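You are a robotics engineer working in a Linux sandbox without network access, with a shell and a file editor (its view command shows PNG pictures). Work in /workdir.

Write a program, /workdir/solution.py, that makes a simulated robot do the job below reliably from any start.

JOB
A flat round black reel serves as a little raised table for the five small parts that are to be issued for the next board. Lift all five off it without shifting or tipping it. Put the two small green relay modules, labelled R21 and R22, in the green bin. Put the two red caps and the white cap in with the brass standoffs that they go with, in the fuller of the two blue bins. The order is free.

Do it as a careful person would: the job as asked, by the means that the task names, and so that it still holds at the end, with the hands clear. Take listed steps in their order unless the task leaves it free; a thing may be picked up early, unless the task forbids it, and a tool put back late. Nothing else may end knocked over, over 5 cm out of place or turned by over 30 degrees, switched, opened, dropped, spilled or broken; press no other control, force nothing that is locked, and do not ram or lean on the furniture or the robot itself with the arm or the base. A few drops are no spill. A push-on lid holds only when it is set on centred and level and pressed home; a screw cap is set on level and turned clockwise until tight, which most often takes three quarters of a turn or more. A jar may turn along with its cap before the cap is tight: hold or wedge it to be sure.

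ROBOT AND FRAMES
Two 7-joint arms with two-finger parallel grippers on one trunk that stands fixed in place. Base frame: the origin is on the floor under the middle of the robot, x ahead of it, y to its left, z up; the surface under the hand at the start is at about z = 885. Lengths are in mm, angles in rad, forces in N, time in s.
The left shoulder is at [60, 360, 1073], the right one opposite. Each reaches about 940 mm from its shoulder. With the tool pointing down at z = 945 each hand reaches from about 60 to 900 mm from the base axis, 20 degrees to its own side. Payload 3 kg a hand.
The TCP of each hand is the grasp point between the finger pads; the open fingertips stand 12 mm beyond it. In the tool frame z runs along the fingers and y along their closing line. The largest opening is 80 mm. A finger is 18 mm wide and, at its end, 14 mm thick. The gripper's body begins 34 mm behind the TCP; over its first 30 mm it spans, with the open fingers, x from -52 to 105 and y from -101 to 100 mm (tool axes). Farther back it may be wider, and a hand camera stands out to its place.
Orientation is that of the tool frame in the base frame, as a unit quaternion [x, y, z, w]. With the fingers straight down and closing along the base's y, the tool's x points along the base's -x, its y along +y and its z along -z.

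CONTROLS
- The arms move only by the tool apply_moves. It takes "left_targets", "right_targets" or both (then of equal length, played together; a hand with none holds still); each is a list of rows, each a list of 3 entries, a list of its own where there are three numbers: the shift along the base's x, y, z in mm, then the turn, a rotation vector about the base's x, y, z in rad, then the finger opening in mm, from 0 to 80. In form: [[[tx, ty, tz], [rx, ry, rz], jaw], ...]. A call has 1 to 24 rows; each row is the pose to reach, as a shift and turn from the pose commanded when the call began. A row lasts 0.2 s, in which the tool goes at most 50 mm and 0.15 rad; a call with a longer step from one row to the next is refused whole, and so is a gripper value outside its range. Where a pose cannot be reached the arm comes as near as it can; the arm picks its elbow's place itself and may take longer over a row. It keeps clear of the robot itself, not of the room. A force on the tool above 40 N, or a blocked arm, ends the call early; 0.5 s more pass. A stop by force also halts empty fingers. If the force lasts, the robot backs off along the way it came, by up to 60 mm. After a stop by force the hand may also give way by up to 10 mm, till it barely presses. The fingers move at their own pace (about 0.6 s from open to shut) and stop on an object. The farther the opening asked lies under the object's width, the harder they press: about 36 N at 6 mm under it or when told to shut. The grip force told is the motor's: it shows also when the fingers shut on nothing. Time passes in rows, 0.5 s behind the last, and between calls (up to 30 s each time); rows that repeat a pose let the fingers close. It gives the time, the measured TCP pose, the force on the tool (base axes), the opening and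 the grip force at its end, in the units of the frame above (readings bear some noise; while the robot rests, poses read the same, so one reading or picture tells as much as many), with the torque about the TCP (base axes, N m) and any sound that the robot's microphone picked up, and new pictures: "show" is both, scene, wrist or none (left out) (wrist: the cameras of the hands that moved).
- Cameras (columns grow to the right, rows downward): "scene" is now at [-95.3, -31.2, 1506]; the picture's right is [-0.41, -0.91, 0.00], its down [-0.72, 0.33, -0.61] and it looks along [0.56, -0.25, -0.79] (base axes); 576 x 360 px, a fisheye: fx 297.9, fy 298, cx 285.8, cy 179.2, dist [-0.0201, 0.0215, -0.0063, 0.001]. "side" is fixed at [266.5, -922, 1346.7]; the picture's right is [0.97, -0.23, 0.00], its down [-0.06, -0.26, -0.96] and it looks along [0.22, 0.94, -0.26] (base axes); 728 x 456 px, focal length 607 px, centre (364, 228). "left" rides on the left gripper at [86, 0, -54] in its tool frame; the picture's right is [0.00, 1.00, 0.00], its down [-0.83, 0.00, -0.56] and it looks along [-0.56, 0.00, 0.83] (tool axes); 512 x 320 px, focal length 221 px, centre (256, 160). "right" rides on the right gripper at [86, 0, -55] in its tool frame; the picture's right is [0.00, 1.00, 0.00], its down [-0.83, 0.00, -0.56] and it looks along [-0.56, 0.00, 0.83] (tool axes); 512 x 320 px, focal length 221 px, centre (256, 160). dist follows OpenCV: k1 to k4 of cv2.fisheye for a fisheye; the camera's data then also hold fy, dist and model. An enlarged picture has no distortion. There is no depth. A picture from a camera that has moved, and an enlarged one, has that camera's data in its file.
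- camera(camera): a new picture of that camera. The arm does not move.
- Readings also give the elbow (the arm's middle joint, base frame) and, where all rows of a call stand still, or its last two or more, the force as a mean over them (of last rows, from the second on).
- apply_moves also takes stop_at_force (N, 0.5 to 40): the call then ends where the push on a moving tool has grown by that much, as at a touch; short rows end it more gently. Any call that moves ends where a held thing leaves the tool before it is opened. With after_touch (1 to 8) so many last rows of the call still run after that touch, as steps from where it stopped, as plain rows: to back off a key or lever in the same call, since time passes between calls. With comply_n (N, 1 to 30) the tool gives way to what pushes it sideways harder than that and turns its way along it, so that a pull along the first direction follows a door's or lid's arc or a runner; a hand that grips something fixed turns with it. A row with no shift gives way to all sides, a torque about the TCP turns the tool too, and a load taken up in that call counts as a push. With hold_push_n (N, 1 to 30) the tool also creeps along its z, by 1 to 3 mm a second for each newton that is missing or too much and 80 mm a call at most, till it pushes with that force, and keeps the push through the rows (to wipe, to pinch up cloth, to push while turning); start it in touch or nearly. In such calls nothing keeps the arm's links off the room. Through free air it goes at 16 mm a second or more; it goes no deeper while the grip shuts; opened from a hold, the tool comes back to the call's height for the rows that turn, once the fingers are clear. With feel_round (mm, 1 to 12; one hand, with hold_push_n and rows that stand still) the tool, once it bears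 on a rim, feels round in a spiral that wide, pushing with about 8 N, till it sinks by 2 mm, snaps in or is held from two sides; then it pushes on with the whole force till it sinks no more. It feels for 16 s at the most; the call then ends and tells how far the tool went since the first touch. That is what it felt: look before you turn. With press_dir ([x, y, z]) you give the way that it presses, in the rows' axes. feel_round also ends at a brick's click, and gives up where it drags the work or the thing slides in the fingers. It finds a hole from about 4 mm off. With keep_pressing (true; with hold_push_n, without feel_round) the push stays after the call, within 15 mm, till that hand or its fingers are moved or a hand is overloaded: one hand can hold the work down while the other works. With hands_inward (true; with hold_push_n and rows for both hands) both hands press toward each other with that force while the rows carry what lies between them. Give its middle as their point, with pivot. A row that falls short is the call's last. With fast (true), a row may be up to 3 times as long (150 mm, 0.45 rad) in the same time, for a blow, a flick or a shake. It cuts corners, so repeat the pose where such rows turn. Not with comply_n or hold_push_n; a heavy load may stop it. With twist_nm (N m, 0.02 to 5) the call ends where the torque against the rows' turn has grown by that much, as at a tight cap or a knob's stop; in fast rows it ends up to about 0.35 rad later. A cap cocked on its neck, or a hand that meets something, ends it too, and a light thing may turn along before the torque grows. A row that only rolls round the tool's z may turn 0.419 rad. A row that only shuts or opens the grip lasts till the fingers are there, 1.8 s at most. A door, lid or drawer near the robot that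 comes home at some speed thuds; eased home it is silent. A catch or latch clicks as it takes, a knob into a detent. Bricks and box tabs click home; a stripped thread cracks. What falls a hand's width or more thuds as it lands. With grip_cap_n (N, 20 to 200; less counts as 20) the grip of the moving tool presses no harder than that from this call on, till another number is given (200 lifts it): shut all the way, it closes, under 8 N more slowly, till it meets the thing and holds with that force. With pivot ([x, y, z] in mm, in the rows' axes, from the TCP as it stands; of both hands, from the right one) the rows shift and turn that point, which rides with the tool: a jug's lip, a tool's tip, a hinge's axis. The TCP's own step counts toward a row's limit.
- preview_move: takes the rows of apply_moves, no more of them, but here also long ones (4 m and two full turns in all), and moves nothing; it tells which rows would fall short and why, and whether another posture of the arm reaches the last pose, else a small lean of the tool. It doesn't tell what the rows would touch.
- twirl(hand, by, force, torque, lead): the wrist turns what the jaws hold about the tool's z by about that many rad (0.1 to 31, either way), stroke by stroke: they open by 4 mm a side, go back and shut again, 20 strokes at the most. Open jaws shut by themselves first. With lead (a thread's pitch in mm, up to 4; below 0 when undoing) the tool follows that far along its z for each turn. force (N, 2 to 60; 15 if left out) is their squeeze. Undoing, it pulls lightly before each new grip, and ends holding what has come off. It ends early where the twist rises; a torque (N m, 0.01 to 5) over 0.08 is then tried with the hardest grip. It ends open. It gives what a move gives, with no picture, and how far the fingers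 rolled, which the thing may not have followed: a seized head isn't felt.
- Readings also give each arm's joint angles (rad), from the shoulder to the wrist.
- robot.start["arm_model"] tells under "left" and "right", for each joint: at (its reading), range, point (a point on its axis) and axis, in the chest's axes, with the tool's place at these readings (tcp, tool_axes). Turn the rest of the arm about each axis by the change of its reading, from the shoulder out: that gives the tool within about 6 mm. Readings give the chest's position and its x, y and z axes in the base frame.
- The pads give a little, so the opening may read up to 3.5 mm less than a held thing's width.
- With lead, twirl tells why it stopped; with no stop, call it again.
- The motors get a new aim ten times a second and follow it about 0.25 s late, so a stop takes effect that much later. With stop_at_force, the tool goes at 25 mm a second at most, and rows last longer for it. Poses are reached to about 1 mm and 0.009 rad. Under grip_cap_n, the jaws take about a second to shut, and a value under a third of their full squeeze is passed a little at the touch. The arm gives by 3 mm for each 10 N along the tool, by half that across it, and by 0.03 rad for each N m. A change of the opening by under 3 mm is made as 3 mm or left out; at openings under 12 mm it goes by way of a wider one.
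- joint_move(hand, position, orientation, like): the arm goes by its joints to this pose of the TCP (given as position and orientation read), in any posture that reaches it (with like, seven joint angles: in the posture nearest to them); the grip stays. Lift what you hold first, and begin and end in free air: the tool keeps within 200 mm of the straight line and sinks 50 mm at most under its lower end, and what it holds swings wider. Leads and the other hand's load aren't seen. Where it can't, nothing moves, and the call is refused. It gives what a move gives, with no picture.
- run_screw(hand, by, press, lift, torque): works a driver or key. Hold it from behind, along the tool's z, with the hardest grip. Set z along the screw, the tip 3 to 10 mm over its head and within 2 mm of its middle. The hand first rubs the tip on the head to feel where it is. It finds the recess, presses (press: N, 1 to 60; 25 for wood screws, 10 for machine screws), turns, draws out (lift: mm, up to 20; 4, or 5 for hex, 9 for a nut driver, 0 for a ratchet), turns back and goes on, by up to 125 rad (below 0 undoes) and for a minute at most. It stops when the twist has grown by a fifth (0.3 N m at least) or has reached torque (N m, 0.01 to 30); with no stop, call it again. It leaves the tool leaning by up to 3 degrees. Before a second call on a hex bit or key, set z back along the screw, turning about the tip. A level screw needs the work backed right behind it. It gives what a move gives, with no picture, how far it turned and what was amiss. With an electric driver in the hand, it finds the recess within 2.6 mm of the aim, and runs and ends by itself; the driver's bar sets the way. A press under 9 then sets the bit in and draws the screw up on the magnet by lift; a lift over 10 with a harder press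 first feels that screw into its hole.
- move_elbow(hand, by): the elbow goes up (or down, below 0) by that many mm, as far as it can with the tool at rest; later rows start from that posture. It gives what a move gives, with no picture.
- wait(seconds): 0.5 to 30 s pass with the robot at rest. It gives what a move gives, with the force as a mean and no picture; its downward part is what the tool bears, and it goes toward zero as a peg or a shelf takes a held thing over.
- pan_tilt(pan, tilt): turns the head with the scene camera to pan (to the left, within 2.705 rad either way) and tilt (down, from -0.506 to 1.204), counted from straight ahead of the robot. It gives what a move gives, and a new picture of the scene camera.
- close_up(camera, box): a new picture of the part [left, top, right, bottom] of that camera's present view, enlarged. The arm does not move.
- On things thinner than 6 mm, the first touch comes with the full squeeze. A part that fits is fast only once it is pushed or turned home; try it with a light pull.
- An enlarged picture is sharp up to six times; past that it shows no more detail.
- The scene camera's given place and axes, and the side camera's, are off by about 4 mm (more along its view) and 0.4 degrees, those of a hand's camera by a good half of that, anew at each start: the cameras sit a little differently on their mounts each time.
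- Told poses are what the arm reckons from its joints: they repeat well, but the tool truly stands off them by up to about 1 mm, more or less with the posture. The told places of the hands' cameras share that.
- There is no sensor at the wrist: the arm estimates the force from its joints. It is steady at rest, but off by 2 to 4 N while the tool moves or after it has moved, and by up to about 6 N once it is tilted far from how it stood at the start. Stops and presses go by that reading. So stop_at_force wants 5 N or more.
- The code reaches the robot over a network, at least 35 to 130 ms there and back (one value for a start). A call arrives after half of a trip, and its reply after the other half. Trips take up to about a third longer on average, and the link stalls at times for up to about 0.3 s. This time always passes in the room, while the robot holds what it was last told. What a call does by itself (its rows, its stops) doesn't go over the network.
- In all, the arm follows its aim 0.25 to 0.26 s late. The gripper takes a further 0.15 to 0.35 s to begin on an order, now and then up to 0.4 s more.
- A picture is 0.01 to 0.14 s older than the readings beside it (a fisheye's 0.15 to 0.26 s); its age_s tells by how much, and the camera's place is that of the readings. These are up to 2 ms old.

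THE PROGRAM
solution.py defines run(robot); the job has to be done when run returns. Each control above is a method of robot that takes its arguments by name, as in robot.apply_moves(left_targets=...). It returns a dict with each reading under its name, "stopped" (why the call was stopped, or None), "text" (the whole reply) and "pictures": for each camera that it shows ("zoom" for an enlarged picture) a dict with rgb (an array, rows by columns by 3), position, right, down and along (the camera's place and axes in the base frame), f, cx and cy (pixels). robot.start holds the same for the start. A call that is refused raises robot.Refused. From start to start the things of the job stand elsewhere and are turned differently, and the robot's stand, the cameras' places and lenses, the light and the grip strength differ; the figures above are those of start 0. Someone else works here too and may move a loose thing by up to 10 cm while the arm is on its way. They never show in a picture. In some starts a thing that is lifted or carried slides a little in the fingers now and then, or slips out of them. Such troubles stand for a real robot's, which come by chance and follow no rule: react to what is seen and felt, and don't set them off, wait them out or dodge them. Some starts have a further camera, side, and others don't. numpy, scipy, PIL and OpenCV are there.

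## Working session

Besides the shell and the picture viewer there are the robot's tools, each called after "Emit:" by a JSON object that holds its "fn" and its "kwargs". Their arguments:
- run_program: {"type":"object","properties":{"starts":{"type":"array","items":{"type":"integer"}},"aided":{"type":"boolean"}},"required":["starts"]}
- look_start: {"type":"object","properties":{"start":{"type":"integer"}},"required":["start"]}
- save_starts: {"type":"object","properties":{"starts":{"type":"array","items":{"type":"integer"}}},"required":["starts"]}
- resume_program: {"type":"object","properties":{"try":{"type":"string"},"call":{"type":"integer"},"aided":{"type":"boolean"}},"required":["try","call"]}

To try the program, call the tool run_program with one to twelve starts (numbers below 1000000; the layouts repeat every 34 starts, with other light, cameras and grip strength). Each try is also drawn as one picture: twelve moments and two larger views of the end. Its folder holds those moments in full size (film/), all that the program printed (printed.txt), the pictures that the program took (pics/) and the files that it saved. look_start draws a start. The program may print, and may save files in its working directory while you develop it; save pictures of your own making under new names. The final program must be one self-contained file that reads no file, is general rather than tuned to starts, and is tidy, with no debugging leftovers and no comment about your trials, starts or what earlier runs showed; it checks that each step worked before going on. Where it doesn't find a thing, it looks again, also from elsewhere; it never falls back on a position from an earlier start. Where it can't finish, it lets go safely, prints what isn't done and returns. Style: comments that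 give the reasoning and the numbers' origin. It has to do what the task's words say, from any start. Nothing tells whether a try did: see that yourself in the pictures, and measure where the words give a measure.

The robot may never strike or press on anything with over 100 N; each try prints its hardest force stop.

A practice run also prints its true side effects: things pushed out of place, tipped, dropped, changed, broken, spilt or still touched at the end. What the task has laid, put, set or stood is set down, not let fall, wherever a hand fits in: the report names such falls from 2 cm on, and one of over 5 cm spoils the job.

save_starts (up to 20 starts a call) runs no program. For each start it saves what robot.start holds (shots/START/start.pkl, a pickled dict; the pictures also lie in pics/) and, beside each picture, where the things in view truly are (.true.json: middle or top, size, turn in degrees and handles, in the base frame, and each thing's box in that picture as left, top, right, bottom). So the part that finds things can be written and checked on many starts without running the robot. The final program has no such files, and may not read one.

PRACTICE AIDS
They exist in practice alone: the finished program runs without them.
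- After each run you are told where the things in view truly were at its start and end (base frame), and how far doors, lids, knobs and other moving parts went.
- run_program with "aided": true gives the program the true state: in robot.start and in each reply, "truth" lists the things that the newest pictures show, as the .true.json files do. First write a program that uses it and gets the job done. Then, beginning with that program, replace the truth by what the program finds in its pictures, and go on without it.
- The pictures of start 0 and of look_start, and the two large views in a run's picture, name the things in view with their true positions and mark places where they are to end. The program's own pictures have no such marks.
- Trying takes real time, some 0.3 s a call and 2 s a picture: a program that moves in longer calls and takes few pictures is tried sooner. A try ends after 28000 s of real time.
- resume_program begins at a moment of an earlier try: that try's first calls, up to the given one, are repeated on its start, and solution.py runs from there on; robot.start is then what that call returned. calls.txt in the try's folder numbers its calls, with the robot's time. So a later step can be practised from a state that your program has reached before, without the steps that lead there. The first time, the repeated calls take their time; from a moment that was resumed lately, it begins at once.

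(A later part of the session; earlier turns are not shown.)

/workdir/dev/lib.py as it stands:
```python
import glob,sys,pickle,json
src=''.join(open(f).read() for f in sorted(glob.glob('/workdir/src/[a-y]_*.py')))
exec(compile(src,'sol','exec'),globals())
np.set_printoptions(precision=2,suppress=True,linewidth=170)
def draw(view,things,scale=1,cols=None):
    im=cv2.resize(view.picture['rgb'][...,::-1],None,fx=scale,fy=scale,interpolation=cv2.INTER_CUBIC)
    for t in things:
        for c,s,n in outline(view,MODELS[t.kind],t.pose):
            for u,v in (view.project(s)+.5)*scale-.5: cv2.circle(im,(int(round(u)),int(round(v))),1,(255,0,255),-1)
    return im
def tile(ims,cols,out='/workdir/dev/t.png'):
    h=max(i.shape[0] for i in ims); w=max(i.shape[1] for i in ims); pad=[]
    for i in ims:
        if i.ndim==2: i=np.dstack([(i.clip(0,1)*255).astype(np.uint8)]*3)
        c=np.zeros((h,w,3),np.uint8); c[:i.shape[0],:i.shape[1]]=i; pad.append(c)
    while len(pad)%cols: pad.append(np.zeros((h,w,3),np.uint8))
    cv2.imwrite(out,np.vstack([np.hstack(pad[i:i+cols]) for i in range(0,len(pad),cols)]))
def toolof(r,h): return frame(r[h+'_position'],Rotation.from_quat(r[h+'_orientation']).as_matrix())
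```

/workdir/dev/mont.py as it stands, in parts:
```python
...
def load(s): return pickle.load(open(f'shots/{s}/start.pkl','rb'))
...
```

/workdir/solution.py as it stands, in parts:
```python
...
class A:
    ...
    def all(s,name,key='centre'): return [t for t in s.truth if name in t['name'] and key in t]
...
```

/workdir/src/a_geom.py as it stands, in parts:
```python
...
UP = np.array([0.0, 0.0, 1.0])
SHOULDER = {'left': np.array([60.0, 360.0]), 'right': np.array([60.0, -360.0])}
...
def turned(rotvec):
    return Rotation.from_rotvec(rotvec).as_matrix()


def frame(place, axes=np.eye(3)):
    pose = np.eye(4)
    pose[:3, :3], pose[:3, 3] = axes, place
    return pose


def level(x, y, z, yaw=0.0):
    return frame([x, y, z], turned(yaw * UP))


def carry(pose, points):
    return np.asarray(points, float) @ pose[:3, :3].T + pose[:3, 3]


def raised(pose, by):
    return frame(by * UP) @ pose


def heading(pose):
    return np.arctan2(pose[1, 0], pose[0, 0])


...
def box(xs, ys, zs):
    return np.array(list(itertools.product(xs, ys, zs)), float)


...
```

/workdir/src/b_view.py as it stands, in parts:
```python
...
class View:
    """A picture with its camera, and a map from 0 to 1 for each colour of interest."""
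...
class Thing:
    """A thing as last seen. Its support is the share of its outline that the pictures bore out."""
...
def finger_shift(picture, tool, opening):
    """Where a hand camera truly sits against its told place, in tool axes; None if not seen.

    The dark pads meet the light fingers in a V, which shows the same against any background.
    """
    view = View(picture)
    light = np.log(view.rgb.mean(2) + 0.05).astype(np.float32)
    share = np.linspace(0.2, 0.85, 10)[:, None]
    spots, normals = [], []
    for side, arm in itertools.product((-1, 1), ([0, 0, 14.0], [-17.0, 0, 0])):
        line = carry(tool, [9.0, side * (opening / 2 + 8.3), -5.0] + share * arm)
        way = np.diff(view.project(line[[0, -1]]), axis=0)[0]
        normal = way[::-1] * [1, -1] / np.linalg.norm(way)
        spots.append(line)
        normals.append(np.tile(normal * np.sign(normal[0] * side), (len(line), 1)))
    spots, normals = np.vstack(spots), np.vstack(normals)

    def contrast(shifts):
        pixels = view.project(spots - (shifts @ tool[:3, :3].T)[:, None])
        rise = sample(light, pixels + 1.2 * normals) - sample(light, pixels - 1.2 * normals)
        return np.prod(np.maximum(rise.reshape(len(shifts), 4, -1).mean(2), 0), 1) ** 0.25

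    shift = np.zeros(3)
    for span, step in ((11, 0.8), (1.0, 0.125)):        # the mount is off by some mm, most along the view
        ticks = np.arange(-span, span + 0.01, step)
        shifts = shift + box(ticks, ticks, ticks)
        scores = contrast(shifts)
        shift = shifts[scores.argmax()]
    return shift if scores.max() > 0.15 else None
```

```bash
cd /workdir; sed -i 's/    light = np.log(view.rgb.mean(2) + 0.05).astype(np.float32)/    light = view.rgb.mean(2).astype(np.float32)/; s/return shift if scores.max() > 0.15 else None/return shift if scores.max() > 0.06 else None/' src/b_view.py
cat > src/d_arm.py <<'E'


# ---------------------------------------------------------------- arms

DOWN = np.diag([-1.0, 1.0, -1.0])           # tool axes with the fingers down and the camera toward the robot
HAND_EYE = np.array([85.6, 0.0, -55.2])     # the hand camera in tool axes, from the task
FINGERTIP = 12.0


def pointing(place, yaw, lean=0.0):
    """A tool pose. Leaning lifts the camera's side; at 0.59 the camera looks straight down."""
    return frame(place, turned(yaw * UP) @ turned([0, lean, 0]) @ DOWN)


def finger_solids(opening):
    """Tip and root of each finger in tool axes; the root is cranked outward, 26 mm in all."""
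    solids = []
    for side in (-1, 1):
        def slab(z, inner, outer):
            return box((-9.5, 9.5), side * (opening / 2 + np.array([inner, outer])), (z,))
        solids += [np.vstack([slab(FINGERTIP, 0, 14), slab(-6, 0, 14)]),
                   np.vstack([slab(-6, 0, 14), slab(-21, 12, 26), slab(-34, 12, 26)])]
    return solids


class Arm:
    def __init__(self, robot, side):
        self.robot, self.side = robot, side
        self.shoulder = SHOULDER[side]
        self.eye_shift = None
        self.read(robot.start)
        self.aim, self.jaw = self.pose, 80.0
        self.yaw = self.unwound(self.pose)[3]

    def read(self, reply):
        self.pose = frame(reply[self.side + '_position'],
                          Rotation.from_quat(reply[self.side + '_orientation']).as_matrix())
        self.opening = reply[self.side + '_grip_width']

    def bearing(self, pose):
        return np.arctan2(*(pose[:2, 3] - self.shoulder)[::-1])

    def middle_yaw(self, pose):
        """The yaw at which the last wrist joint is mid-range; it turns 2.9 rad either way."""
        return self.bearing(pose) + (0.95 if self.side == 'right' else -0.95)

    def unwound(self, pose, near=None):
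        """A pose as x, y, z, yaw and a level tilt vector; the yaw lies within pi of `near`."""
        axis = np.cross(-UP, pose[:3, 2])
        tilt = axis / max(np.linalg.norm(axis), 1e-9) * np.arccos(np.clip(-pose[2, 2], -1, 1))
        near = self.middle_yaw(pose) if near is None else near
        yaw = heading(turned(-tilt) @ pose[:3, :3] @ DOWN)
        return np.array([*pose[:3, 3], near + (yaw - near + np.pi) % (2 * np.pi) - np.pi, *tilt[:2]])

    def strain(self, pose):
        """0 for an easy pose, about 1 at the limits of the reach or of the wrist's turn.

        The wrist lies 207 mm behind the TCP and 88 mm aside, at most 719 mm from the shoulder.
        """
        behind = pose[:3, 3] - 207 * pose[:3, 2] - [*self.shoulder, 1073]
        along = behind @ pose[:3, 2]
        stretch = np.hypot(np.linalg.norm(behind - along * pose[:3, 2]) - 88, along)
        twist = abs(self.unwound(pose)[3] - self.middle_yaw(pose))
        return max(0, (stretch - 690) / 25, (290 - stretch) / 70, (twist - 2.5) / 0.8)

    def base(self):
        """Rows count from the commanded pose. The measured one, when near it, also takes out the sag."""
        return self.pose if np.linalg.norm(self.pose[:3, 3] - self.aim[:3, 3]) < 4 else self.aim

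    def path(self, poses, step, turn):
        """Unwound poses along straight legs. Small corrections never spin the wrist the long way round."""
        states = [self.unwound(self.base(), self.yaw)]
        for pose in poses:
            start = states[-1]
            goal = self.unwound(pose, start[3])
            if np.linalg.norm(goal[:2] - start[:2]) > 40 or abs(goal[3] - start[3]) > 0.3:
                goal = self.unwound(pose)
            way = goal - start
            count = max(np.linalg.norm(way[:3]) / step, (abs(way[3]) + np.linalg.norm(way[4:])) / turn, 1)
            states += list(np.linspace(start, goal, int(np.ceil(count)) + 1)[1:])
        return states[1:]

    def rows(self, states):
        base = self.base()
        return [[(state[:3] - base[:3, 3]).tolist(),
                 Rotation.from_matrix(turned([*state[4:], 0]) @ turned(state[3] * UP) @ DOWN
                                      @ base[:3, :3].T).as_rotvec().tolist(), self.jaw] for state in states]

    def can_follow(self, poses):
        try:
            reply = self.robot.preview_move(**{self.side + '_targets': self.rows(self.path(poses, 600, 1.2))})
        except self.robot.Refused:
            return False
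        return 'fall short' not in reply['text']

    def follow(self, poses, step=42.0, **options):
        """Goes through the poses and tells why it was stopped, or None."""
        states = self.path(poses, step, 0.12)
        states.append(states[-1])                   # a still row lets the hand settle for a picture
        for first in range(0, len(states), 22):
            part = states[first:first + 22]
            rows = self.rows(part)
            reply = self.robot.apply_moves(**{self.side + '_targets': rows}, **options)
            self.read(reply)
            if reply['stopped']:
                self.aim = self.pose
                nearest = min(part, key=lambda s: np.abs((self.unwound(self.pose, s[3]) - s) * ([1] * 3 + [100] * 3)).sum())
                self.yaw = nearest[3]
                return reply['stopped']
            self.aim = frame(self.aim[:3, 3] + rows[-1][0], turned(rows[-1][1]) @ self.aim[:3, :3])
            self.yaw = part[-1][3]
        return None

    def grip(self, jaw):
        self.jaw = float(jaw)
        still = [[0.0] * 3, [0.0] * 3, self.jaw]
        self.read(self.robot.apply_moves(**{self.side + '_targets': [still] * 2}))
        return self.opening

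    def view(self, covers=()):
        picture = self.robot.camera(camera=self.side)['pictures'][self.side]
        if self.eye_shift is None and self.opening > 70:
            self.eye_shift = finger_shift(picture, self.pose, self.opening)
        shift = np.zeros(3) if self.eye_shift is None else self.pose[:3, :3] @ self.eye_shift
        fingers = [carry(self.pose, solid) for solid in finger_solids(self.opening)]
        return View(picture, shift, [*fingers, *covers])


def vantage(point, yaw, lean, distance):
    """A tool pose whose camera has the point 10 degrees above its axis, clear of the fingers."""
    pose = pointing(point, yaw, lean)
    return pose @ frame(-HAND_EYE - distance * np.array([-0.70, 0.0, 0.714]))
E
cat > dev/collect1.py <<'E'

import pickle
def run(robot):
    L,R=Arm(robot,'left'),Arm(robot,'right'); data={'views':[], 'start':robot.start}
    log=open('log.txt','w')
    L.follow([pointing([380,560,1250],0)]); R.follow([pointing([380,-560,1250],0)])
    r=robot.pan_tilt(pan=0.0,tilt=0.8); r=robot.camera(camera='scene'); data['scene']=r; truth=r['truth']
    get=lambda n,k='centre':[t for t in truth if t['name']==n and k in t][0]
    reel=np.array(get('component reel')['centre'])+[0,0,7]; g=get('green pass bin','top')
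    def shot(tag,A,pose):
        ok=A.can_follow([pose]); print(tag,ok,round(A.strain(pose),2),file=log)
        if not ok: return
        print('  ',A.follow([pose]),(A.pose[:3,3]-pose[:3,3]).round(1),file=log,flush=True)
        r=robot.camera(camera=A.side); data['views'].append((tag,A.side,A.pose,A.opening,r['pictures'][A.side],r['truth']))
    for yaw,lean in ((0,.59),(0,0),(1.57,.59),(3.14,.1),(3.14,.59)): shot('reel',R,vantage(reel,yaw,lean,220))
    B=reel+[431,-14,-20]; az=R.bearing(frame(B))
    shot('blue',R,vantage(B,np.pi+az,.7,250)); shot('blue',R,vantage(B,np.pi+az+.4,.45,230)); shot('blue',R,vantage(B+[60,0,0],np.pi+az,.65,180))
    G=np.array(g['top'])+[0,0,25]; az=R.bearing(frame(G))
    shot('green',R,vantage(G,az+np.pi,.59,260)); shot('green',R,vantage(G,az,0,260))
    R.jaw=30.; shot('jaw',R,vantage(reel,0,0,220))
    pickle.dump(data,open('data.pkl','wb'))
    if PROBE:
        by=np.radians(g['yaw']); R.jaw=20.; 
        for name,d in (('a+',0),('a-',np.pi),('b+',np.pi/2),('b-',-np.pi/2)):
          for z in (905,915,925) if name in('a+','a-') else (905,):
            e=np.array([np.cos(by+d),np.sin(by+d),0])
            def now():
                r=robot.camera(camera='right'); t=[t for t in r['truth'] if t['name']=='green pass bin' and 'top' in t][0]; return np.array(t['top']),t['yaw']
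            if name=='a+' and z==905: c=np.array(g['top']); R.follow([pointing([c[0],c[1],1060],by+d+np.pi/2)])
            c,_=now(); c[2]=z; P=pointing(c,by+d+np.pi/2)
            R.follow([raised(P,1000-z)]); R.follow([raised(P,980-z),P],step=25)
            far=(58 if name[0]=='a' else 24)
            s=R.follow([frame(e*far)@P],step=6); tcp=R.pose[:3,3].copy(); R.follow([P,raised(P,1000-z)],step=25)
            c2,y2=now(); print('probe',name,z,'tcp to bin top centre',round((tcp-c2)@e,1),'bin moved',round((c2-c)@e,1),y2,R.opening,s,file=log,flush=True)
    print(' '*3000)
E
(cat src/a_geom.py src/b_view.py src/d_arm.py; echo "PROBE=True"; cat dev/collect1.py) > solution.py; python3 -c "import ast;ast.parse(open('solution.py').read())"
```

```text
(no output)
```

Emit:
{"fn": "run_program", "kwargs": {"starts": [10], "aided": true}}

```text
start 10: the program ran to its end; ended at 129 s after 90 calls; force stops 0; side effects: none; picture: runs/011_start10/film.png
truly, at the start (base frame, mm): relay module middle [405.0, -103.0, 977.0], turned -90.0 degrees; green pass bin top [402.0, 194.0, 888.0], turned 173.0 degrees; relay module middle [405.0, -197.0, 977.0], turned -90.0 degrees; red dust cap middle [325.0, -90.0, 974.0], turned -90.0 degrees; main standoff bin top [861.0, -164.0, 916.0], turned -90.0 degrees; white dust cap middle [300.0, -150.0, 974.0], turned -90.0 degrees; red dust cap middle [325.0, -210.0, 974.0], turned -90.0 degrees; component reel middle [370.0, -150.0, 958.0], turned -90.0 degrees; amber standoff driver middle [573.0, -320.0, 913.0], turned -180.0 degrees; front left spare board standoff middle [634.0, -553.0, 917.0], turned to 0.0 degrees (shut 0.0, open 1440.0); driver spindle middle [555.0, -205.0, 916.0], slid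 to -0.0 (shut 0.0, open 8.0); second row left spare board standoff middle [684.0, -548.0, 914.0], turned to 1440.0 degrees (shut 0.0, open 1440.0); hexagon socket middle [555.0, -181.0, 916.0], turned to 0.0 degrees (shut 0.0, open 360.0); green pass bin middle [401.0, 194.0, 907.0], turned 173.0 degrees; left edge near spare board standoff middle [726.0, -492.0, 914.0], turned to 1440.0 degrees (shut 0.0, open 1440.0); freshly soldered board middle [590.0, 150.0, 890.0], turned -90.0 degrees
truly, at the end (base frame, mm): relay module middle [405.0, -103.0, 977.0], turned -90.0 degrees; green pass bin top [379.0, 197.0, 888.0], turned 173.0 degrees; relay module middle [405.0, -197.0, 977.0], turned -90.0 degrees; red dust cap middle [325.0, -90.0, 974.0], turned -90.0 degrees; main standoff bin top [861.0, -164.0, 916.0], turned -90.0 degrees; white dust cap middle [300.0, -150.0, 974.0], turned -90.0 degrees; red dust cap middle [325.0, -210.0, 974.0], turned -90.0 degrees; component reel middle [370.0, -150.0, 958.0], turned -90.0 degrees; green pass bin middle [378.0, 198.0, 907.0], turned 173.0 degrees; freshly soldered board middle [590.0, 150.0, 890.0], turned -90.0 degrees; antistatic brush middle [540.0, 380.0, 902.0], turned -80.0 degrees; steel screw middle [483.0, -59.0, 891.0], turned -53.0 degrees; grey screw dish middle [506.0, -80.0, 892.0], turned -90.0 degrees; steel screw middle [482.0, -95.0, 891.0], turned -41.0 degrees; steel screw middle [503.0, -95.0, 891.0], turned -17.0 degrees; steel screw middle [525.0, -96.0, 891.0], turned 7.0 degrees
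truly, parts that move: front left spare board standoff turns from 0 (shut) to 1440 (open) degrees: 0 at the start, 0 to 0 on the way, 0 at the end; driver spindle slides from 0 (shut) to 8 (open) mm: -0 at the start, -0 to -0 on the way, -0 at the end; second row left spare board standoff turns from 0 (shut) to 1440 (open) degrees: 1440 at the start, 1440 to 1440 on the way, 1440 at the end; hexagon socket turns from 0 (shut) to 360 (open) degrees: 0 at the start, 0 to 0 on the way, 0 at the end; left edge near spare board standoff turns from 0 (shut) to 1440 (open) degrees: 1440 at the start, 1440 to 1440 on the way, 1440 at the end; third row left spare board standoff turns from 0 (shut) to 1440 (open) degrees: 1440 at the start, 1440 to 1440 on the way, 1440 at the end; left edge far spare board standoff turns from 0 (shut) to 1440 (open) degrees: 1440 at the start, 1440 to 1440 on the way, 1440 at the end; front right spare board standoff turns from 0 (shut) to 1440 (open) degrees: 0 at the start, 0 to 0 on the way, 0 at the end
```

```bash
cd /workdir; cat runs/011_start10/log.txt; (cat src/a_geom.py src/b_view.py src/d_arm.py; echo "PROBE=False"; cat dev/collect1.py) > solution.py
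```

```text
reel True 0
   None [-0.   0.9  0.1]
reel True 0
   None [ 0.8 -1.  -0.3]
reel True 0
   None [-0.3  0.8  0.5]
reel True 0
   None [-0.4 -0.6  0.3]
reel True 0.5
   None [ 0.3  0.1 -0.5]
blue True 0
   None [-0.  -0.6 -0.2]
blue True 0.1
   None [0.2 1.  0.2]
blue True 0
   None [-0.5 -0.3  0.1]
green True 0
   None [ 0.1 -0.1  0.5]
green True 0
   None [-0.3  0.2 -0.4]
jaw True 0
   None [ 0.4  0.2 -0.6]
probe a+ 905 tcp to bin top centre 38.0 bin moved 20.1 173.0 19.4 None
probe a+ 915 tcp to bin top centre 43.0 bin moved 15.1 173.0 19.4 None
probe a+ 925 tcp to bin top centre 49.1 bin moved 9.1 173.0 19.4 None
probe a- 905 tcp to bin top centre 47.1 bin moved 10.0 173.0 19.4 None
probe a- 915 tcp to bin top centre 52.2 bin moved 6.0 173.0 19.4 None
probe a- 925 tcp to bin top centre 53.3 bin moved 5.1 173.0 19.4 None
probe b+ 905 tcp to bin top centre 13.3 bin moved 11.0 173.0 19.4 None
probe b- 905 tcp to bin top centre 13.0 bin moved 11.0 173.0 19.4 None
```

Emit:
{"fn": "run_program", "kwargs": {"starts": [48,57,39,41,53], "aided": true}}

```text
start 48: the program ran to its end; ended at 46 s after 38 calls; force stops 0; side effects: none; picture: runs/012_start48/film.png
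truly, at the start (base frame, mm): relay module middle [405.0, -3.0, 977.0], turned -90.0 degrees; green pass bin top [382.0, 88.0, 888.0], turned 178.0 degrees; relay module middle [405.0, -97.0, 977.0], turned -90.0 degrees; red dust cap middle [325.0, 10.0, 974.0], turned -90.0 degrees; main standoff bin top [861.0, -64.0, 916.0], turned -90.0 degrees; white dust cap middle [300.0, -50.0, 974.0], turned -90.0 degrees; red dust cap middle [325.0, -110.0, 974.0], turned -90.0 degrees; component reel middle [370.0, -50.0, 958.0], turned -90.0 degrees; steel screw middle [657.0, 41.0, 891.0], turned -5.0 degrees; freshly soldered board middle [590.0, 250.0, 890.0], turned -90.0 degrees; steel screw middle [635.0, 41.0, 891.0], turned -29.0 degrees; steel screw middle [614.0, 41.0, 891.0], turned -53.0 degrees; grey screw dish middle [637.0, 20.0, 892.0], turned -90.0 degrees; steel screw middle [656.0, 4.0, 891.0], turned 7.0 degrees; brass standoff middle [735.0, -38.0, 924.0], turned 138.0 degrees; steel screw middle [634.0, 5.0, 891.0], turned -17.0 degrees
truly, at the end (base frame, mm): relay module middle [405.0, -3.0, 977.0], turned -90.0 degrees; green pass bin top [382.0, 88.0, 888.0], turned 178.0 degrees; relay module middle [405.0, -97.0, 977.0], turned -90.0 degrees; red dust cap middle [325.0, 10.0, 974.0], turned -90.0 degrees; main standoff bin top [861.0, -64.0, 916.0], turned -90.0 degrees; white dust cap middle [300.0, -50.0, 974.0], turned -90.0 degrees; red dust cap middle [325.0, -110.0, 974.0], turned -90.0 degrees; component reel middle [370.0, -50.0, 958.0], turned -90.0 degrees; flux cleaner pot middle [370.0, -50.0, 918.0], turned -90.0 degrees; green pass bin middle [381.0, 88.0, 907.0], turned 178.0 degrees; hexagon socket middle [555.0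, -81.0, 916.0], turned to 0.0 degrees (shut 0.0, open 360.0); driver spindle middle [555.0, -105.0, 916.0], slid to -0.0 (shut 0.0, open 8.0); amber standoff driver middle [573.0, -220.0, 913.0], turned -180.0 degrees; steel screw middle [613.0, 5.0, 891.0], turned -41.0 degrees; steel screw middle [614.0, 41.0, 891.0], turned -53.0 degrees; steel screw middle [634.0, 5.0, 891.0], turned -17.0 degrees
truly, parts that move: driver spindle slides from 0 (shut) to 8 (open) mm: -0 at the start, -0 to -0 on the way, -0 at the end; hexagon socket turns from 0 (shut) to 360 (open) degrees: 0 at the start, 0 to 0 on the way, 0 at the end; front left spare board standoff turns from 0 (shut) to 1440 (open) degrees: 0 at the start, 0 to 0 on the way, 0 at the end; left edge near spare board standoff turns from 0 (shut) to 1440 (open) degrees: 1440 at the start, 1440 to 1440 on the way, 1440 at the end; front right spare board standoff turns from 0 (shut) to 1440 (open) degrees: 0 at the start, 0 to 0 on the way, 0 at the end; second row middle spare board standoff turns from 0 (shut) to 1440 (open) degrees: 1440 at the start, 1440 to 1440 on the way, 1440 at the end

start 57: the program ran to its end; ended at 34 s after 33 calls; force stops 0; side effects: none; picture: runs/012_start57/film.png
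truly, at the start (base frame, mm): relay module middle [455.0, -3.0, 977.0], turned -90.0 degrees; green pass bin top [351.0, 161.0, 888.0], turned -169.0 degrees; relay module middle [455.0, -97.0, 977.0], turned -90.0 degrees; red dust cap middle [375.0, 10.0, 974.0], turned -90.0 degrees; main standoff bin top [911.0, -64.0, 916.0], turned -90.0 degrees; white dust cap middle [350.0, -50.0, 974.0], turned -90.0 degrees; red dust cap middle [375.0, -110.0, 974.0], turned -90.0 degrees; component reel middle [420.0, -50.0, 958.0], turned -90.0 degrees; freshly soldered board middle [640.0, 250.0, 890.0], turned -90.0 degrees; amber standoff driver middle [623.0, -220.0, 913.0], turned -180.0 degrees; driver spindle middle [605.0, -105.0, 916.0], slid to -0.0 (shut 0.0, open 8.0); antistatic brush middle [590.0, 480.0, 902.0], turned -80.0 degrees; hexagon socket middle [605.0, -81.0, 916.0], turned to 0.0 degrees (shut 0.0, open 360.0); feed rate dial middle [791.0, 442.0, 928.0], turned to -45.0 degrees (shut -45.0, open 45.0); front left spare board standoff middle [684.0, -453.0, 917.0], turned to 0.0 degrees (shut 0.0, open 1440.0); steel screw middle [661.0, 41.0, 891.0], turned -53.0 degrees
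truly, at the end (base frame, mm): relay module middle [455.0, -3.0, 977.0], turned -90.0 degrees; green pass bin top [351.0, 161.0, 888.0], turned -169.0 degrees; relay module middle [455.0, -97.0, 977.0], turned -90.0 degrees; red dust cap middle [375.0, 10.0, 974.0], turned -90.0 degrees; main standoff bin top [911.0, -64.0, 916.0], turned -90.0 degrees; white dust cap middle [350.0, -50.0, 974.0], turned -90.0 degrees; red dust cap middle [375.0, -110.0, 974.0], turned -90.0 degrees; component reel middle [420.0, -50.0, 958.0], turned -90.0 degrees; green pass bin middle [350.0, 161.0, 907.0], turned -169.0 degrees; flux cleaner pot middle [420.0, -50.0, 918.0], turned -90.0 degrees; freshly soldered board middle [640.0, 250.0, 890.0], turned -90.0 degrees; steel screw middle [661.0, 41.0, 891.0], turned -53.0 degrees; hexagon socket middle [605.0, -81.0, 916.0], turned to 0.0 degrees (shut 0.0, open 360.0); steel screw middle [660.0, 5.0, 891.0], turned -41.0 degrees; steel screw middle [682.0, 41.0, 891.0], turned -29.0 degrees; driver spindle middle [605.0, -105.0, 916.0], slid to -0.0 (shut 0.0, open 8.0)
truly, parts that move: driver spindle slides from 0 (shut) to 8 (open) mm: -0 at the start, -0 to -0 on the way, -0 at the end; hexagon socket turns from 0 (shut) to 360 (open) degrees: 0 at the start, 0 to 0 on the way, 0 at the end; feed rate dial turns from -45 (shut) to 45 (open) degrees: -45 at the start, -45 to -45 on the way, -45 at the end; front left spare board standoff turns from 0 (shut) to 1440 (open) degrees: 0 at the start, 0 to 0 on the way, 0 at the end; second row left spare board standoff turns from 0 (shut) to 1440 (open) degrees: 1440 at the start, 1440 to 1440 on the way, 1440 at the end; left edge near spare board standoff turns from 0 (shut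) to 1440 (open) degrees: 1440 at the start, 1440 to 1440 on the way, 1440 at the end

start 39: the program ran to its end; ended at 46 s after 38 calls; force stops 0; side effects: none; picture: runs/012_start39/film.png
truly, at the start (base frame, mm): relay module middle [355.0, -103.0, 977.0], turned -90.0 degrees; green pass bin top [303.0, 156.0, 888.0], turned 173.0 degrees; relay module middle [355.0, -197.0, 977.0], turned -90.0 degrees; red dust cap middle [275.0, -90.0, 974.0], turned -90.0 degrees; main standoff bin top [811.0, -164.0, 916.0], turned -90.0 degrees; white dust cap middle [250.0, -150.0, 974.0], turned -90.0 degrees; red dust cap middle [275.0, -210.0, 974.0], turned -90.0 degrees; component reel middle [320.0, -150.0, 958.0], turned -90.0 degrees; amber standoff driver middle [523.0, -320.0, 913.0], turned -180.0 degrees; driver spindle middle [505.0, -205.0, 916.0], slid to -0.0 (shut 0.0, open 8.0); hexagon socket middle [505.0, -181.0, 916.0], turned to 0.0 degrees (shut 0.0, open 360.0); flux cleaner pot middle [320.0, -150.0, 918.0], turned -90.0 degrees; front left spare board standoff middle [584.0, -553.0, 917.0], turned to 0.0 degrees (shut 0.0, open 1440.0); freshly soldered board middle [540.0, 150.0, 890.0], turned -90.0 degrees; steel screw middle [496.0, -59.0, 891.0], turned -5.0 degrees; steel screw middle [474.0, -59.0, 891.0], turned -29.0 degrees
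truly, at the end (base frame, mm): relay module middle [355.0, -103.0, 977.0], turned -90.0 degrees; green pass bin top [303.0, 156.0, 888.0], turned 173.0 degrees; relay module middle [355.0, -197.0, 977.0], turned -90.0 degrees; red dust cap middle [275.0, -90.0, 974.0], turned -90.0 degrees; main standoff bin top [811.0, -164.0, 916.0], turned -90.0 degrees; white dust cap middle [250.0, -150.0, 974.0], turned -90.0 degrees; red dust cap middle [275.0, -210.0, 974.0], turned -90.0 degrees; component reel middle [320.0, -150.0, 958.0], turned -90.0 degrees; flux cleaner pot middle [320.0, -150.0, 918.0], turned -90.0 degrees; steel screw middle [452.0, -95.0, 891.0], turned -41.0 degrees; steel screw middle [453.0, -59.0, 891.0], turned -53.0 degrees; steel screw middle [473.0, -95.0, 891.0], turned -17.0 degrees; grey screw dish middle [476.0, -80.0, 892.0], turned -90.0 degrees; hexagon socket middle [505.0, -181.0, 916.0], turned to 0.0 degrees (shut 0.0, open 360.0); steel screw middle [474.0, -59.0, 891.0], turned -29.0 degrees; driver spindle middle [505.0, -205.0, 916.0], slid to -0.0 (shut 0.0, open 8.0)
truly, parts that move: driver spindle slides from 0 (shut) to 8 (open) mm: -0 at the start, -0 to -0 on the way, -0 at the end; hexagon socket turns from 0 (shut) to 360 (open) degrees: 0 at the start, 0 to 0 on the way, 0 at the end; front left spare board standoff turns from 0 (shut) to 1440 (open) degrees: 0 at the start, 0 to 0 on the way, 0 at the end; second row left spare board standoff turns from 0 (shut) to 1440 (open) degrees: 1440 at the start, 1440 to 1440 on the way, 1440 at the end; second row middle spare board standoff turns from 0 (shut) to 1440 (open) degrees: 1440 at the start, 1440 to 1440 on the way, 1440 at the end; front right spare board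 standoff turns from 0 (shut) to 1440 (open) degrees: 0 at the start, 0 to 0 on the way, 0 at the end; conveyor main switch turns from -45 (shut) to 45 (open) degrees: 45 at the start, 45 to 45 on the way, 45 at the end

start 41: the program ran to its end; ended at 37 s after 33 calls; force stops 0; side effects: none; picture: runs/012_start41/film.png
truly, at the start (base frame, mm): relay module middle [355.0, -3.0, 977.0], turned -90.0 degrees; green pass bin top [287.0, 384.0, 888.0], turned 91.0 degrees; relay module middle [355.0, -97.0, 977.0], turned -90.0 degrees; red dust cap middle [275.0, 10.0, 974.0], turned -90.0 degrees; main standoff bin top [811.0, -64.0, 916.0], turned -90.0 degrees; white dust cap middle [250.0, -50.0, 974.0], turned -90.0 degrees; red dust cap middle [275.0, -110.0, 974.0], turned -90.0 degrees; component reel middle [320.0, -50.0, 958.0], turned -90.0 degrees; amber standoff driver middle [523.0, -220.0, 913.0], turned 180.0 degrees; driver spindle middle [505.0, -106.0, 916.0], slid to -0.0 (shut 0.0, open 8.0); freshly soldered board middle [540.0, 250.0, 890.0], turned -90.0 degrees; hexagon socket middle [505.0, -81.0, 916.0], turned to 0.0 degrees (shut 0.0, open 360.0); steel screw middle [443.0, 41.0, 891.0], turned -5.0 degrees; steel screw middle [421.0, 41.0, 891.0], turned -29.0 degrees; brass standoff middle [669.0, -68.0, 925.0], turned 65.0 degrees; grey screw dish middle [423.0, 20.0, 892.0], turned -90.0 degrees
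truly, at the end (base frame, mm): relay module middle [355.0, -3.0, 977.0], turned -90.0 degrees; green pass bin top [287.0, 384.0, 888.0], turned 91.0 degrees; relay module middle [355.0, -97.0, 977.0], turned -90.0 degrees; red dust cap middle [275.0, 10.0, 974.0], turned -90.0 degrees; main standoff bin top [811.0, -64.0, 916.0], turned -90.0 degrees; white dust cap middle [250.0, -50.0, 974.0], turned -90.0 degrees; red dust cap middle [275.0, -110.0, 974.0], turned -90.0 degrees; component reel middle [320.0, -50.0, 958.0], turned -90.0 degrees; green pass bin middle [287.0, 385.0, 907.0], turned 91.0 degrees; antistatic brush middle [490.0, 480.0, 902.0], turned -80.0 degrees; freshly soldered board middle [540.0, 250.0, 890.0], turned -90.0 degrees; route card middle [470.0, 700.0, 886.0], turned -90.0 degrees; ink pad middle [590.0, 610.0, 893.0], turned -90.0 degrees; steel screw middle [421.0, 41.0, 891.0], turned -29.0 degrees; conveyor main switch middle [691.0, 620.0, 975.0], turned to 45.0 degrees (shut -45.0, open 45.0); steel screw middle [443.0, 41.0, 891.0], turned -5.0 degrees
truly, parts that move: driver spindle slides from 0 (shut) to 8 (open) mm: -0 at the start, -0 to -0 on the way, -0 at the end; hexagon socket turns from 0 (shut) to 360 (open) degrees: 0 at the start, 0 to 0 on the way, 0 at the end; front right spare board standoff turns from 0 (shut) to 1440 (open) degrees: 0 at the start, 0 to 0 on the way, 0 at the end; front left spare board standoff turns from 0 (shut) to 1440 (open) degrees: 0 at the start, 0 to 0 on the way, 0 at the end; second row middle spare board standoff turns from 0 (shut) to 1440 (open) degrees: 1440 at the start, 1440 to 1440 on the way, 1440 at the end; conveyor main switch turns from -45 (shut) to 45 (open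) degrees: 45 at the start, 45 to 45 on the way, 45 at the end

start 53: the program ran to its end; ended at 48 s after 38 calls; force stops 0; side effects: none; picture: runs/012_start53/film.png
truly, at the start (base frame, mm): relay module middle [355.0, -53.0, 977.0], turned -90.0 degrees; green pass bin top [301.0, 64.0, 888.0], turned -94.0 degrees; relay module middle [355.0, -147.0, 977.0], turned -90.0 degrees; red dust cap middle [275.0, -40.0, 974.0], turned -90.0 degrees; main standoff bin top [811.0, -114.0, 916.0], turned -90.0 degrees; white dust cap middle [250.0, -100.0, 974.0], turned -90.0 degrees; red dust cap middle [275.0, -160.0, 974.0], turned -90.0 degrees; component reel middle [320.0, -100.0, 958.0], turned -90.0 degrees; steel screw middle [530.0, 20.0, 891.0], turned -5.0 degrees; steel screw middle [508.0, 20.0, 891.0], turned -29.0 degrees; steel screw middle [487.0, 20.0, 891.0], turned -53.0 degrees; steel screw middle [529.0, -17.0, 891.0], turned 7.0 degrees; grey screw dish middle [510.0, -1.0, 892.0], turned -90.0 degrees; steel screw middle [507.0, -16.0, 891.0], turned -17.0 degrees; steel screw middle [486.0, -16.0, 891.0], turned -41.0 degrees; amber standoff driver middle [523.0, -270.0, 913.0], turned -180.0 degrees
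truly, at the end (base frame, mm): relay module middle [355.0, -53.0, 977.0], turned -90.0 degrees; green pass bin top [301.0, 64.0, 888.0], turned -94.0 degrees; relay module middle [355.0, -147.0, 977.0], turned -90.0 degrees; red dust cap middle [275.0, -40.0, 974.0], turned -90.0 degrees; main standoff bin top [811.0, -114.0, 916.0], turned -90.0 degrees; white dust cap middle [250.0, -100.0, 974.0], turned -90.0 degrees; red dust cap middle [275.0, -160.0, 974.0], turned -90.0 degrees; component reel middle [320.0, -100.0, 958.0], turned -90.0 degrees; green pass bin middle [301.0, 63.0, 907.0], turned -94.0 degrees; hexagon socket middle [505.0, -131.0, 916.0], turned to 0.0 degrees (shut 0.0, open 360.0); driver spindle middle [505.0, -155.0, 916.0], slid to -0.0 (shut 0.0, open 8.0); steel screw middle [486.0, -16.0, 891.0], turned -41.0 degrees; steel screw middle [487.0, 20.0, 891.0], turned -53.0 degrees; steel screw middle [507.0, -16.0, 891.0], turned -17.0 degrees; grey screw dish middle [510.0, -1.0, 892.0], turned -90.0 degrees; steel screw middle [508.0, 20.0, 891.0], turned -29.0 degrees
truly, parts that move: left edge near spare board standoff turns from 0 (shut) to 1440 (open) degrees: 1440 at the start, 1440 to 1440 on the way, 1440 at the end; front left spare board standoff turns from 0 (shut) to 1440 (open) degrees: 0 at the start, 0 to 0 on the way, 0 at the end; left edge far spare board standoff turns from 0 (shut) to 1440 (open) degrees: 1440 at the start, 1440 to 1440 on the way, 1440 at the end; second row left spare board standoff turns from 0 (shut) to 1440 (open) degrees: 1440 at the start, 1440 to 1440 on the way, 1440 at the end; third row left spare board standoff turns from 0 (shut) to 1440 (open) degrees: 1440 at the start, 1440 to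 1440 on the way, 1440 at the end; front right spare board standoff turns from 0 (shut) to 1440 (open) degrees: 0 at the start, 0 to 0 on the way, 0 at the end; second row middle spare board standoff turns from 0 (shut) to 1440 (open) degrees: 1440 at the start, 1440 to 1440 on the way, 1440 at the end; conveyor main switch turns from -45 (shut) to 45 (open) degrees: 45 at the start, 45 to 45 on the way, 45 at the end
```

```bash
cd /workdir/dev; cat >> lib.py <<'E'
NAMES={'relay module':'module','red dust cap':'red cap','white dust cap':'white cap','green pass bin':'green bin','main standoff bin':'blue bin','spare standoff bin':'blue bin','component reel':'reel'}
def truths(truth):
    out=[]
    for t in truth:
        k=NAMES.get(t['name'])
        if k is None: continue
        if 'top' in t: out.append(Thing(k,level(t['top'][0],t['top'][1],t['top'][2]-3,np.radians(t['yaw']))))
        elif t['name'] not in ('green pass bin','main standoff bin'): out.append(Thing(k,level(t['centre'][0],t['centre'][1],t['foot_top_z'][k=='reel'],np.radians(t['yaw']))))
    return out
def mkview(pic,pose,opening,shift):
    return View(pic,pose[:3,:3]@shift,[carry(pose,s) for s in finger_solids(opening)])
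def err(t,g): return np.r_[t.place-g.place,np.degrees((heading(t.pose)-heading(g.pose)+np.pi)%(2*np.pi)-np.pi),t.support]
DATA=sorted(glob.glob('/workdir/runs/01[12]_*/data.pkl'))
E
cat > t2.py <<'E'
from lib import *
import time
ims=[]
for f in DATA:
    d=pickle.load(open(f,'rb')); T=truths(d['scene']['truth'])
    sh=np.array([finger_shift(p,pose,o) for tag,side,pose,o,p,tr in d['views']])
    print(f[-22:],'shift',sh[:-1].mean(0),sh[:-1].std(0),'jaw30',sh[-1]-sh[:-1].mean(0))
    s=sh[0]; V=[mkview(p,pose,o,s) for tag,side,pose,o,p,tr in d['views'] if tag=='reel']
    t0=time.time()
    for kind in ('reel','module','red cap','white cap'):
        E=[];A=[]
        for g in [t for t in T if t.kind==kind]:
            E.append([err(fit([v],kind,frame([3,-3,0])@g.pose,8),g) for v in V]); A.append(err(fit(V[:2],kind,frame([3,-3,2])@g.pose,8,ANY_HEIGHT),g))
        E=np.array(E); print('  ',kind,'two-view',np.mean(A,0)[[0,1,2,4]],'single xy',E.mean(0)[:,:2].round(1).tolist(),'sup',E[:,:,4].min(0))
    ims+=[draw(v,T,2) for v in V[:2]]
tile(ims[:6],2)
E
python3 t2.py
```

```text
s/011_start10/data.pkl shift [-2.98  0.33  1.71] [0.46 0.14 0.26] jaw30 [-1.    0.25 -0.16]
   reel two-view [ 0.76 -0.4  -1.78  0.69] single xy [[0.4, -0.4], [2.1, -0.6], [1.1, -0.4], [-1.9, 0.1], [1.2, -0.5]] sup [0.68 0.72 0.59 0.59 0.52]
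   module two-view [-0.24 -0.49  0.85  0.78] single xy [[-0.1, -0.4], [1.6, -0.9], [-0.1, -0.5], [-1.6, 0.1], [0.3, -0.4]] sup [0.86 0.68 0.78 0.65 0.71]
   red cap two-view [ 0.25 -0.4   1.9   1.  ] single xy [[0.1, -0.3], [1.7, -0.6], [0.6, -0.8], [-0.4, 0.4], [0.9, -0.5]] sup [1. 1. 1. 1. 1.]
   white cap two-view [ 0.53 -0.47  1.37  0.82] single xy [[0.1, -0.3], [1.7, -0.7], [0.6, -0.7], [-1.1, 0.3], [0.7, -0.6]] sup [1.   0.87 0.74 0.96 0.83]
s/012_start39/data.pkl shift [-2.23  1.7  -0.7 ] [0.28 0.28 0.18] jaw30 [-0.65  0.1  -0.33]
   reel two-view [ 2.1   1.53 -1.04  0.81] single xy [[1.5, 1.6], [2.3, 1.4], [-1.0, 2.3], [-2.8, -0.4], [-1.7, -0.8]] sup [0.76 0.83 0.74 0.66 0.8 ]
   module two-view [0.38 1.36 1.45 0.79] single xy [[0.8, 1.3], [2.5, 1.6], [-1.1, 1.9], [-2.5, 0.0], [-1.0, -0.1]] sup [0.83 0.73 0.8  0.62 0.7 ]
   red cap two-view [1.08 1.19 1.25 1.  ] single xy [[1.1, 1.4], [2.0, 1.0], [-0.8, 1.8], [-2.9, -0.4], [-1.2, -0.2]] sup [1.   1.   0.92 1.   1.  ]
   white cap two-view [1.42 0.96 0.65 0.94] single xy [[1.2, 1.2], [2.1, 0.7], [-1.2, 1.7], [-4.2, -0.5], [-1.4, -0.3]] sup [1.   0.83 0.87 1.   0.92]
s/012_start41/data.pkl shift [ 0.56 -2.14 -2.28] [0.54 0.27 0.22] jaw30 [-0.11  0.19 -0.34]
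   reel two-view [ 2.92 -0.22 -0.66  0.78] single xy [[1.8, -0.3], [3.3, -0.0], [1.5, 1.4], [-2.9, 1.0], [-0.6, 1.4]] sup [0.83 0.88 0.58 0.6  0.6 ]
   module two-view [ 0.73 -0.52  1.94  0.8 ] single xy [[1.3, -0.5], [3.7, -0.4], [0.1, 1.1], [-2.7, 0.8], [-0.9, 0.7]] sup [0.89 0.72 0.79 0.67 0.71]
   red cap two-view [ 1.48 -0.11  2.06  1.  ] single xy [[1.4, -0.4], [3.1, 0.1], [0.7, 1.1], [-2.2, 0.8], [-0.6, 0.8]] sup [1. 1. 1. 1. 1.]
   white cap two-view [ 1.79 -0.11  1.53  0.9 ] single xy [[1.4, -0.3], [3.0, 0.2], [1.0, 0.8], [-2.4, 0.6], [-0.0, 0.7]] sup [1.   1.   0.7  0.95 0.71]
s/012_start48/data.pkl shift [-4.39  0.53  3.26] [0.32 0.27 0.14] jaw30 [-0.88 -0.08 -0.11]
   reel two-view [ 1.82 -0.76 -1.16  0.83] single xy [[1.3, -0.6], [2.2, -0.7], [0.7, 0.9], [-1.8, 0.5], [-0.5, 0.4]] sup [0.73 0.81 0.68 0.54 0.77]
   module two-view [ 0.66 -0.74  0.96  0.75] single xy [[0.8, -0.6], [2.4, -1.1], [0.2, 0.5], [-1.3, 0.5], [-0.2, 0.4]] sup [0.79 0.7  0.66 0.61 0.64]
   red cap two-view [ 1.03 -0.8   0.99  1.  ] single xy [[0.9, -0.8], [2.0, -0.9], [0.5, 0.3], [-1.1, 0.4], [-0.2, 0.3]] sup [1.  1.  0.8 1.  1. ]
   white cap two-view [ 1.2  -0.72  0.4   0.88] single xy [[1.0, -0.6], [1.6, -0.9], [0.6, 0.3], [-1.8, 0.3], [0.0, -0.0]] sup [1.   0.9  0.7  0.91 0.84]
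s/012_start53/data.pkl shift [-2.85  0.02  3.12] [0.37 0.19 0.23] jaw30 [-0.95  0.06  0.4 ]
   reel two-view [ 2.21  0.03 -0.45  0.72] single xy [[1.5, -0.0], [2.5, 0.1], [1.0, 1.6], [-2.2, 0.6], [-1.1, 0.7]] sup [0.87 0.75 0.65 0.58 0.76]
   module two-view [ 0.62 -0.1   1.54  0.79] single xy [[1.1, -0.1], [2.9, -0.3], [0.3, 1.4], [-1.8, 0.6], [-0.5, 0.7]] sup [0.84 0.73 0.78 0.62 0.69]
   red cap two-view [ 1.25 -0.27  1.37  1.  ] single xy [[1.2, -0.4], [2.5, -0.2], [0.8, 1.0], [-2.1, 0.4], [-0.5, 0.4]] sup [1. 1. 1. 1. 1.]
   white cap two-view [ 1.57 -0.33  0.89  0.94] single xy [[1.3, -0.5], [2.3, -0.3], [0.7, 0.9], [-2.8, 0.3], [-0.6, 0.3]] sup [1.   0.93 0.7  0.96 0.8 ]
s/012_start57/data.pkl shift [ 0.06  0.19 -0.74] [0.49 0.29 0.31] jaw30 [-0.11 -0.37 -0.11]
   reel two-view [ 2.26 -0.15 -1.15  0.77] single xy [[1.4, -0.2], [2.7, -0.2], [1.5, -0.2], [-0.9, -1.0], [1.9, -1.6]] sup [0.76 0.88 0.57 0.55 0.53]
   module two-view [ 0.86 -0.15  1.14  0.83] single xy [[1.2, -0.1], [2.5, -0.3], [0.7, -0.6], [-0.5, -0.9], [1.3, -1.0]] sup [0.86 0.82 0.76 0.62 0.69]
   red cap two-view [ 0.99 -0.08  2.07  1.  ] single xy [[0.9, -0.1], [2.5, -0.2], [0.9, -0.5], [-0.1, -0.9], [1.4, -0.6]] sup [1.   1.   0.92 1.   0.83]
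   white cap two-view [ 1.17 -0.19  1.82  0.92] single xy [[0.8, -0.1], [2.5, -0.3], [0.7, -0.3], [-0.1, -0.9], [2.3, -0.5]] sup [1.   0.9  0.78 0.9  0.58]
```

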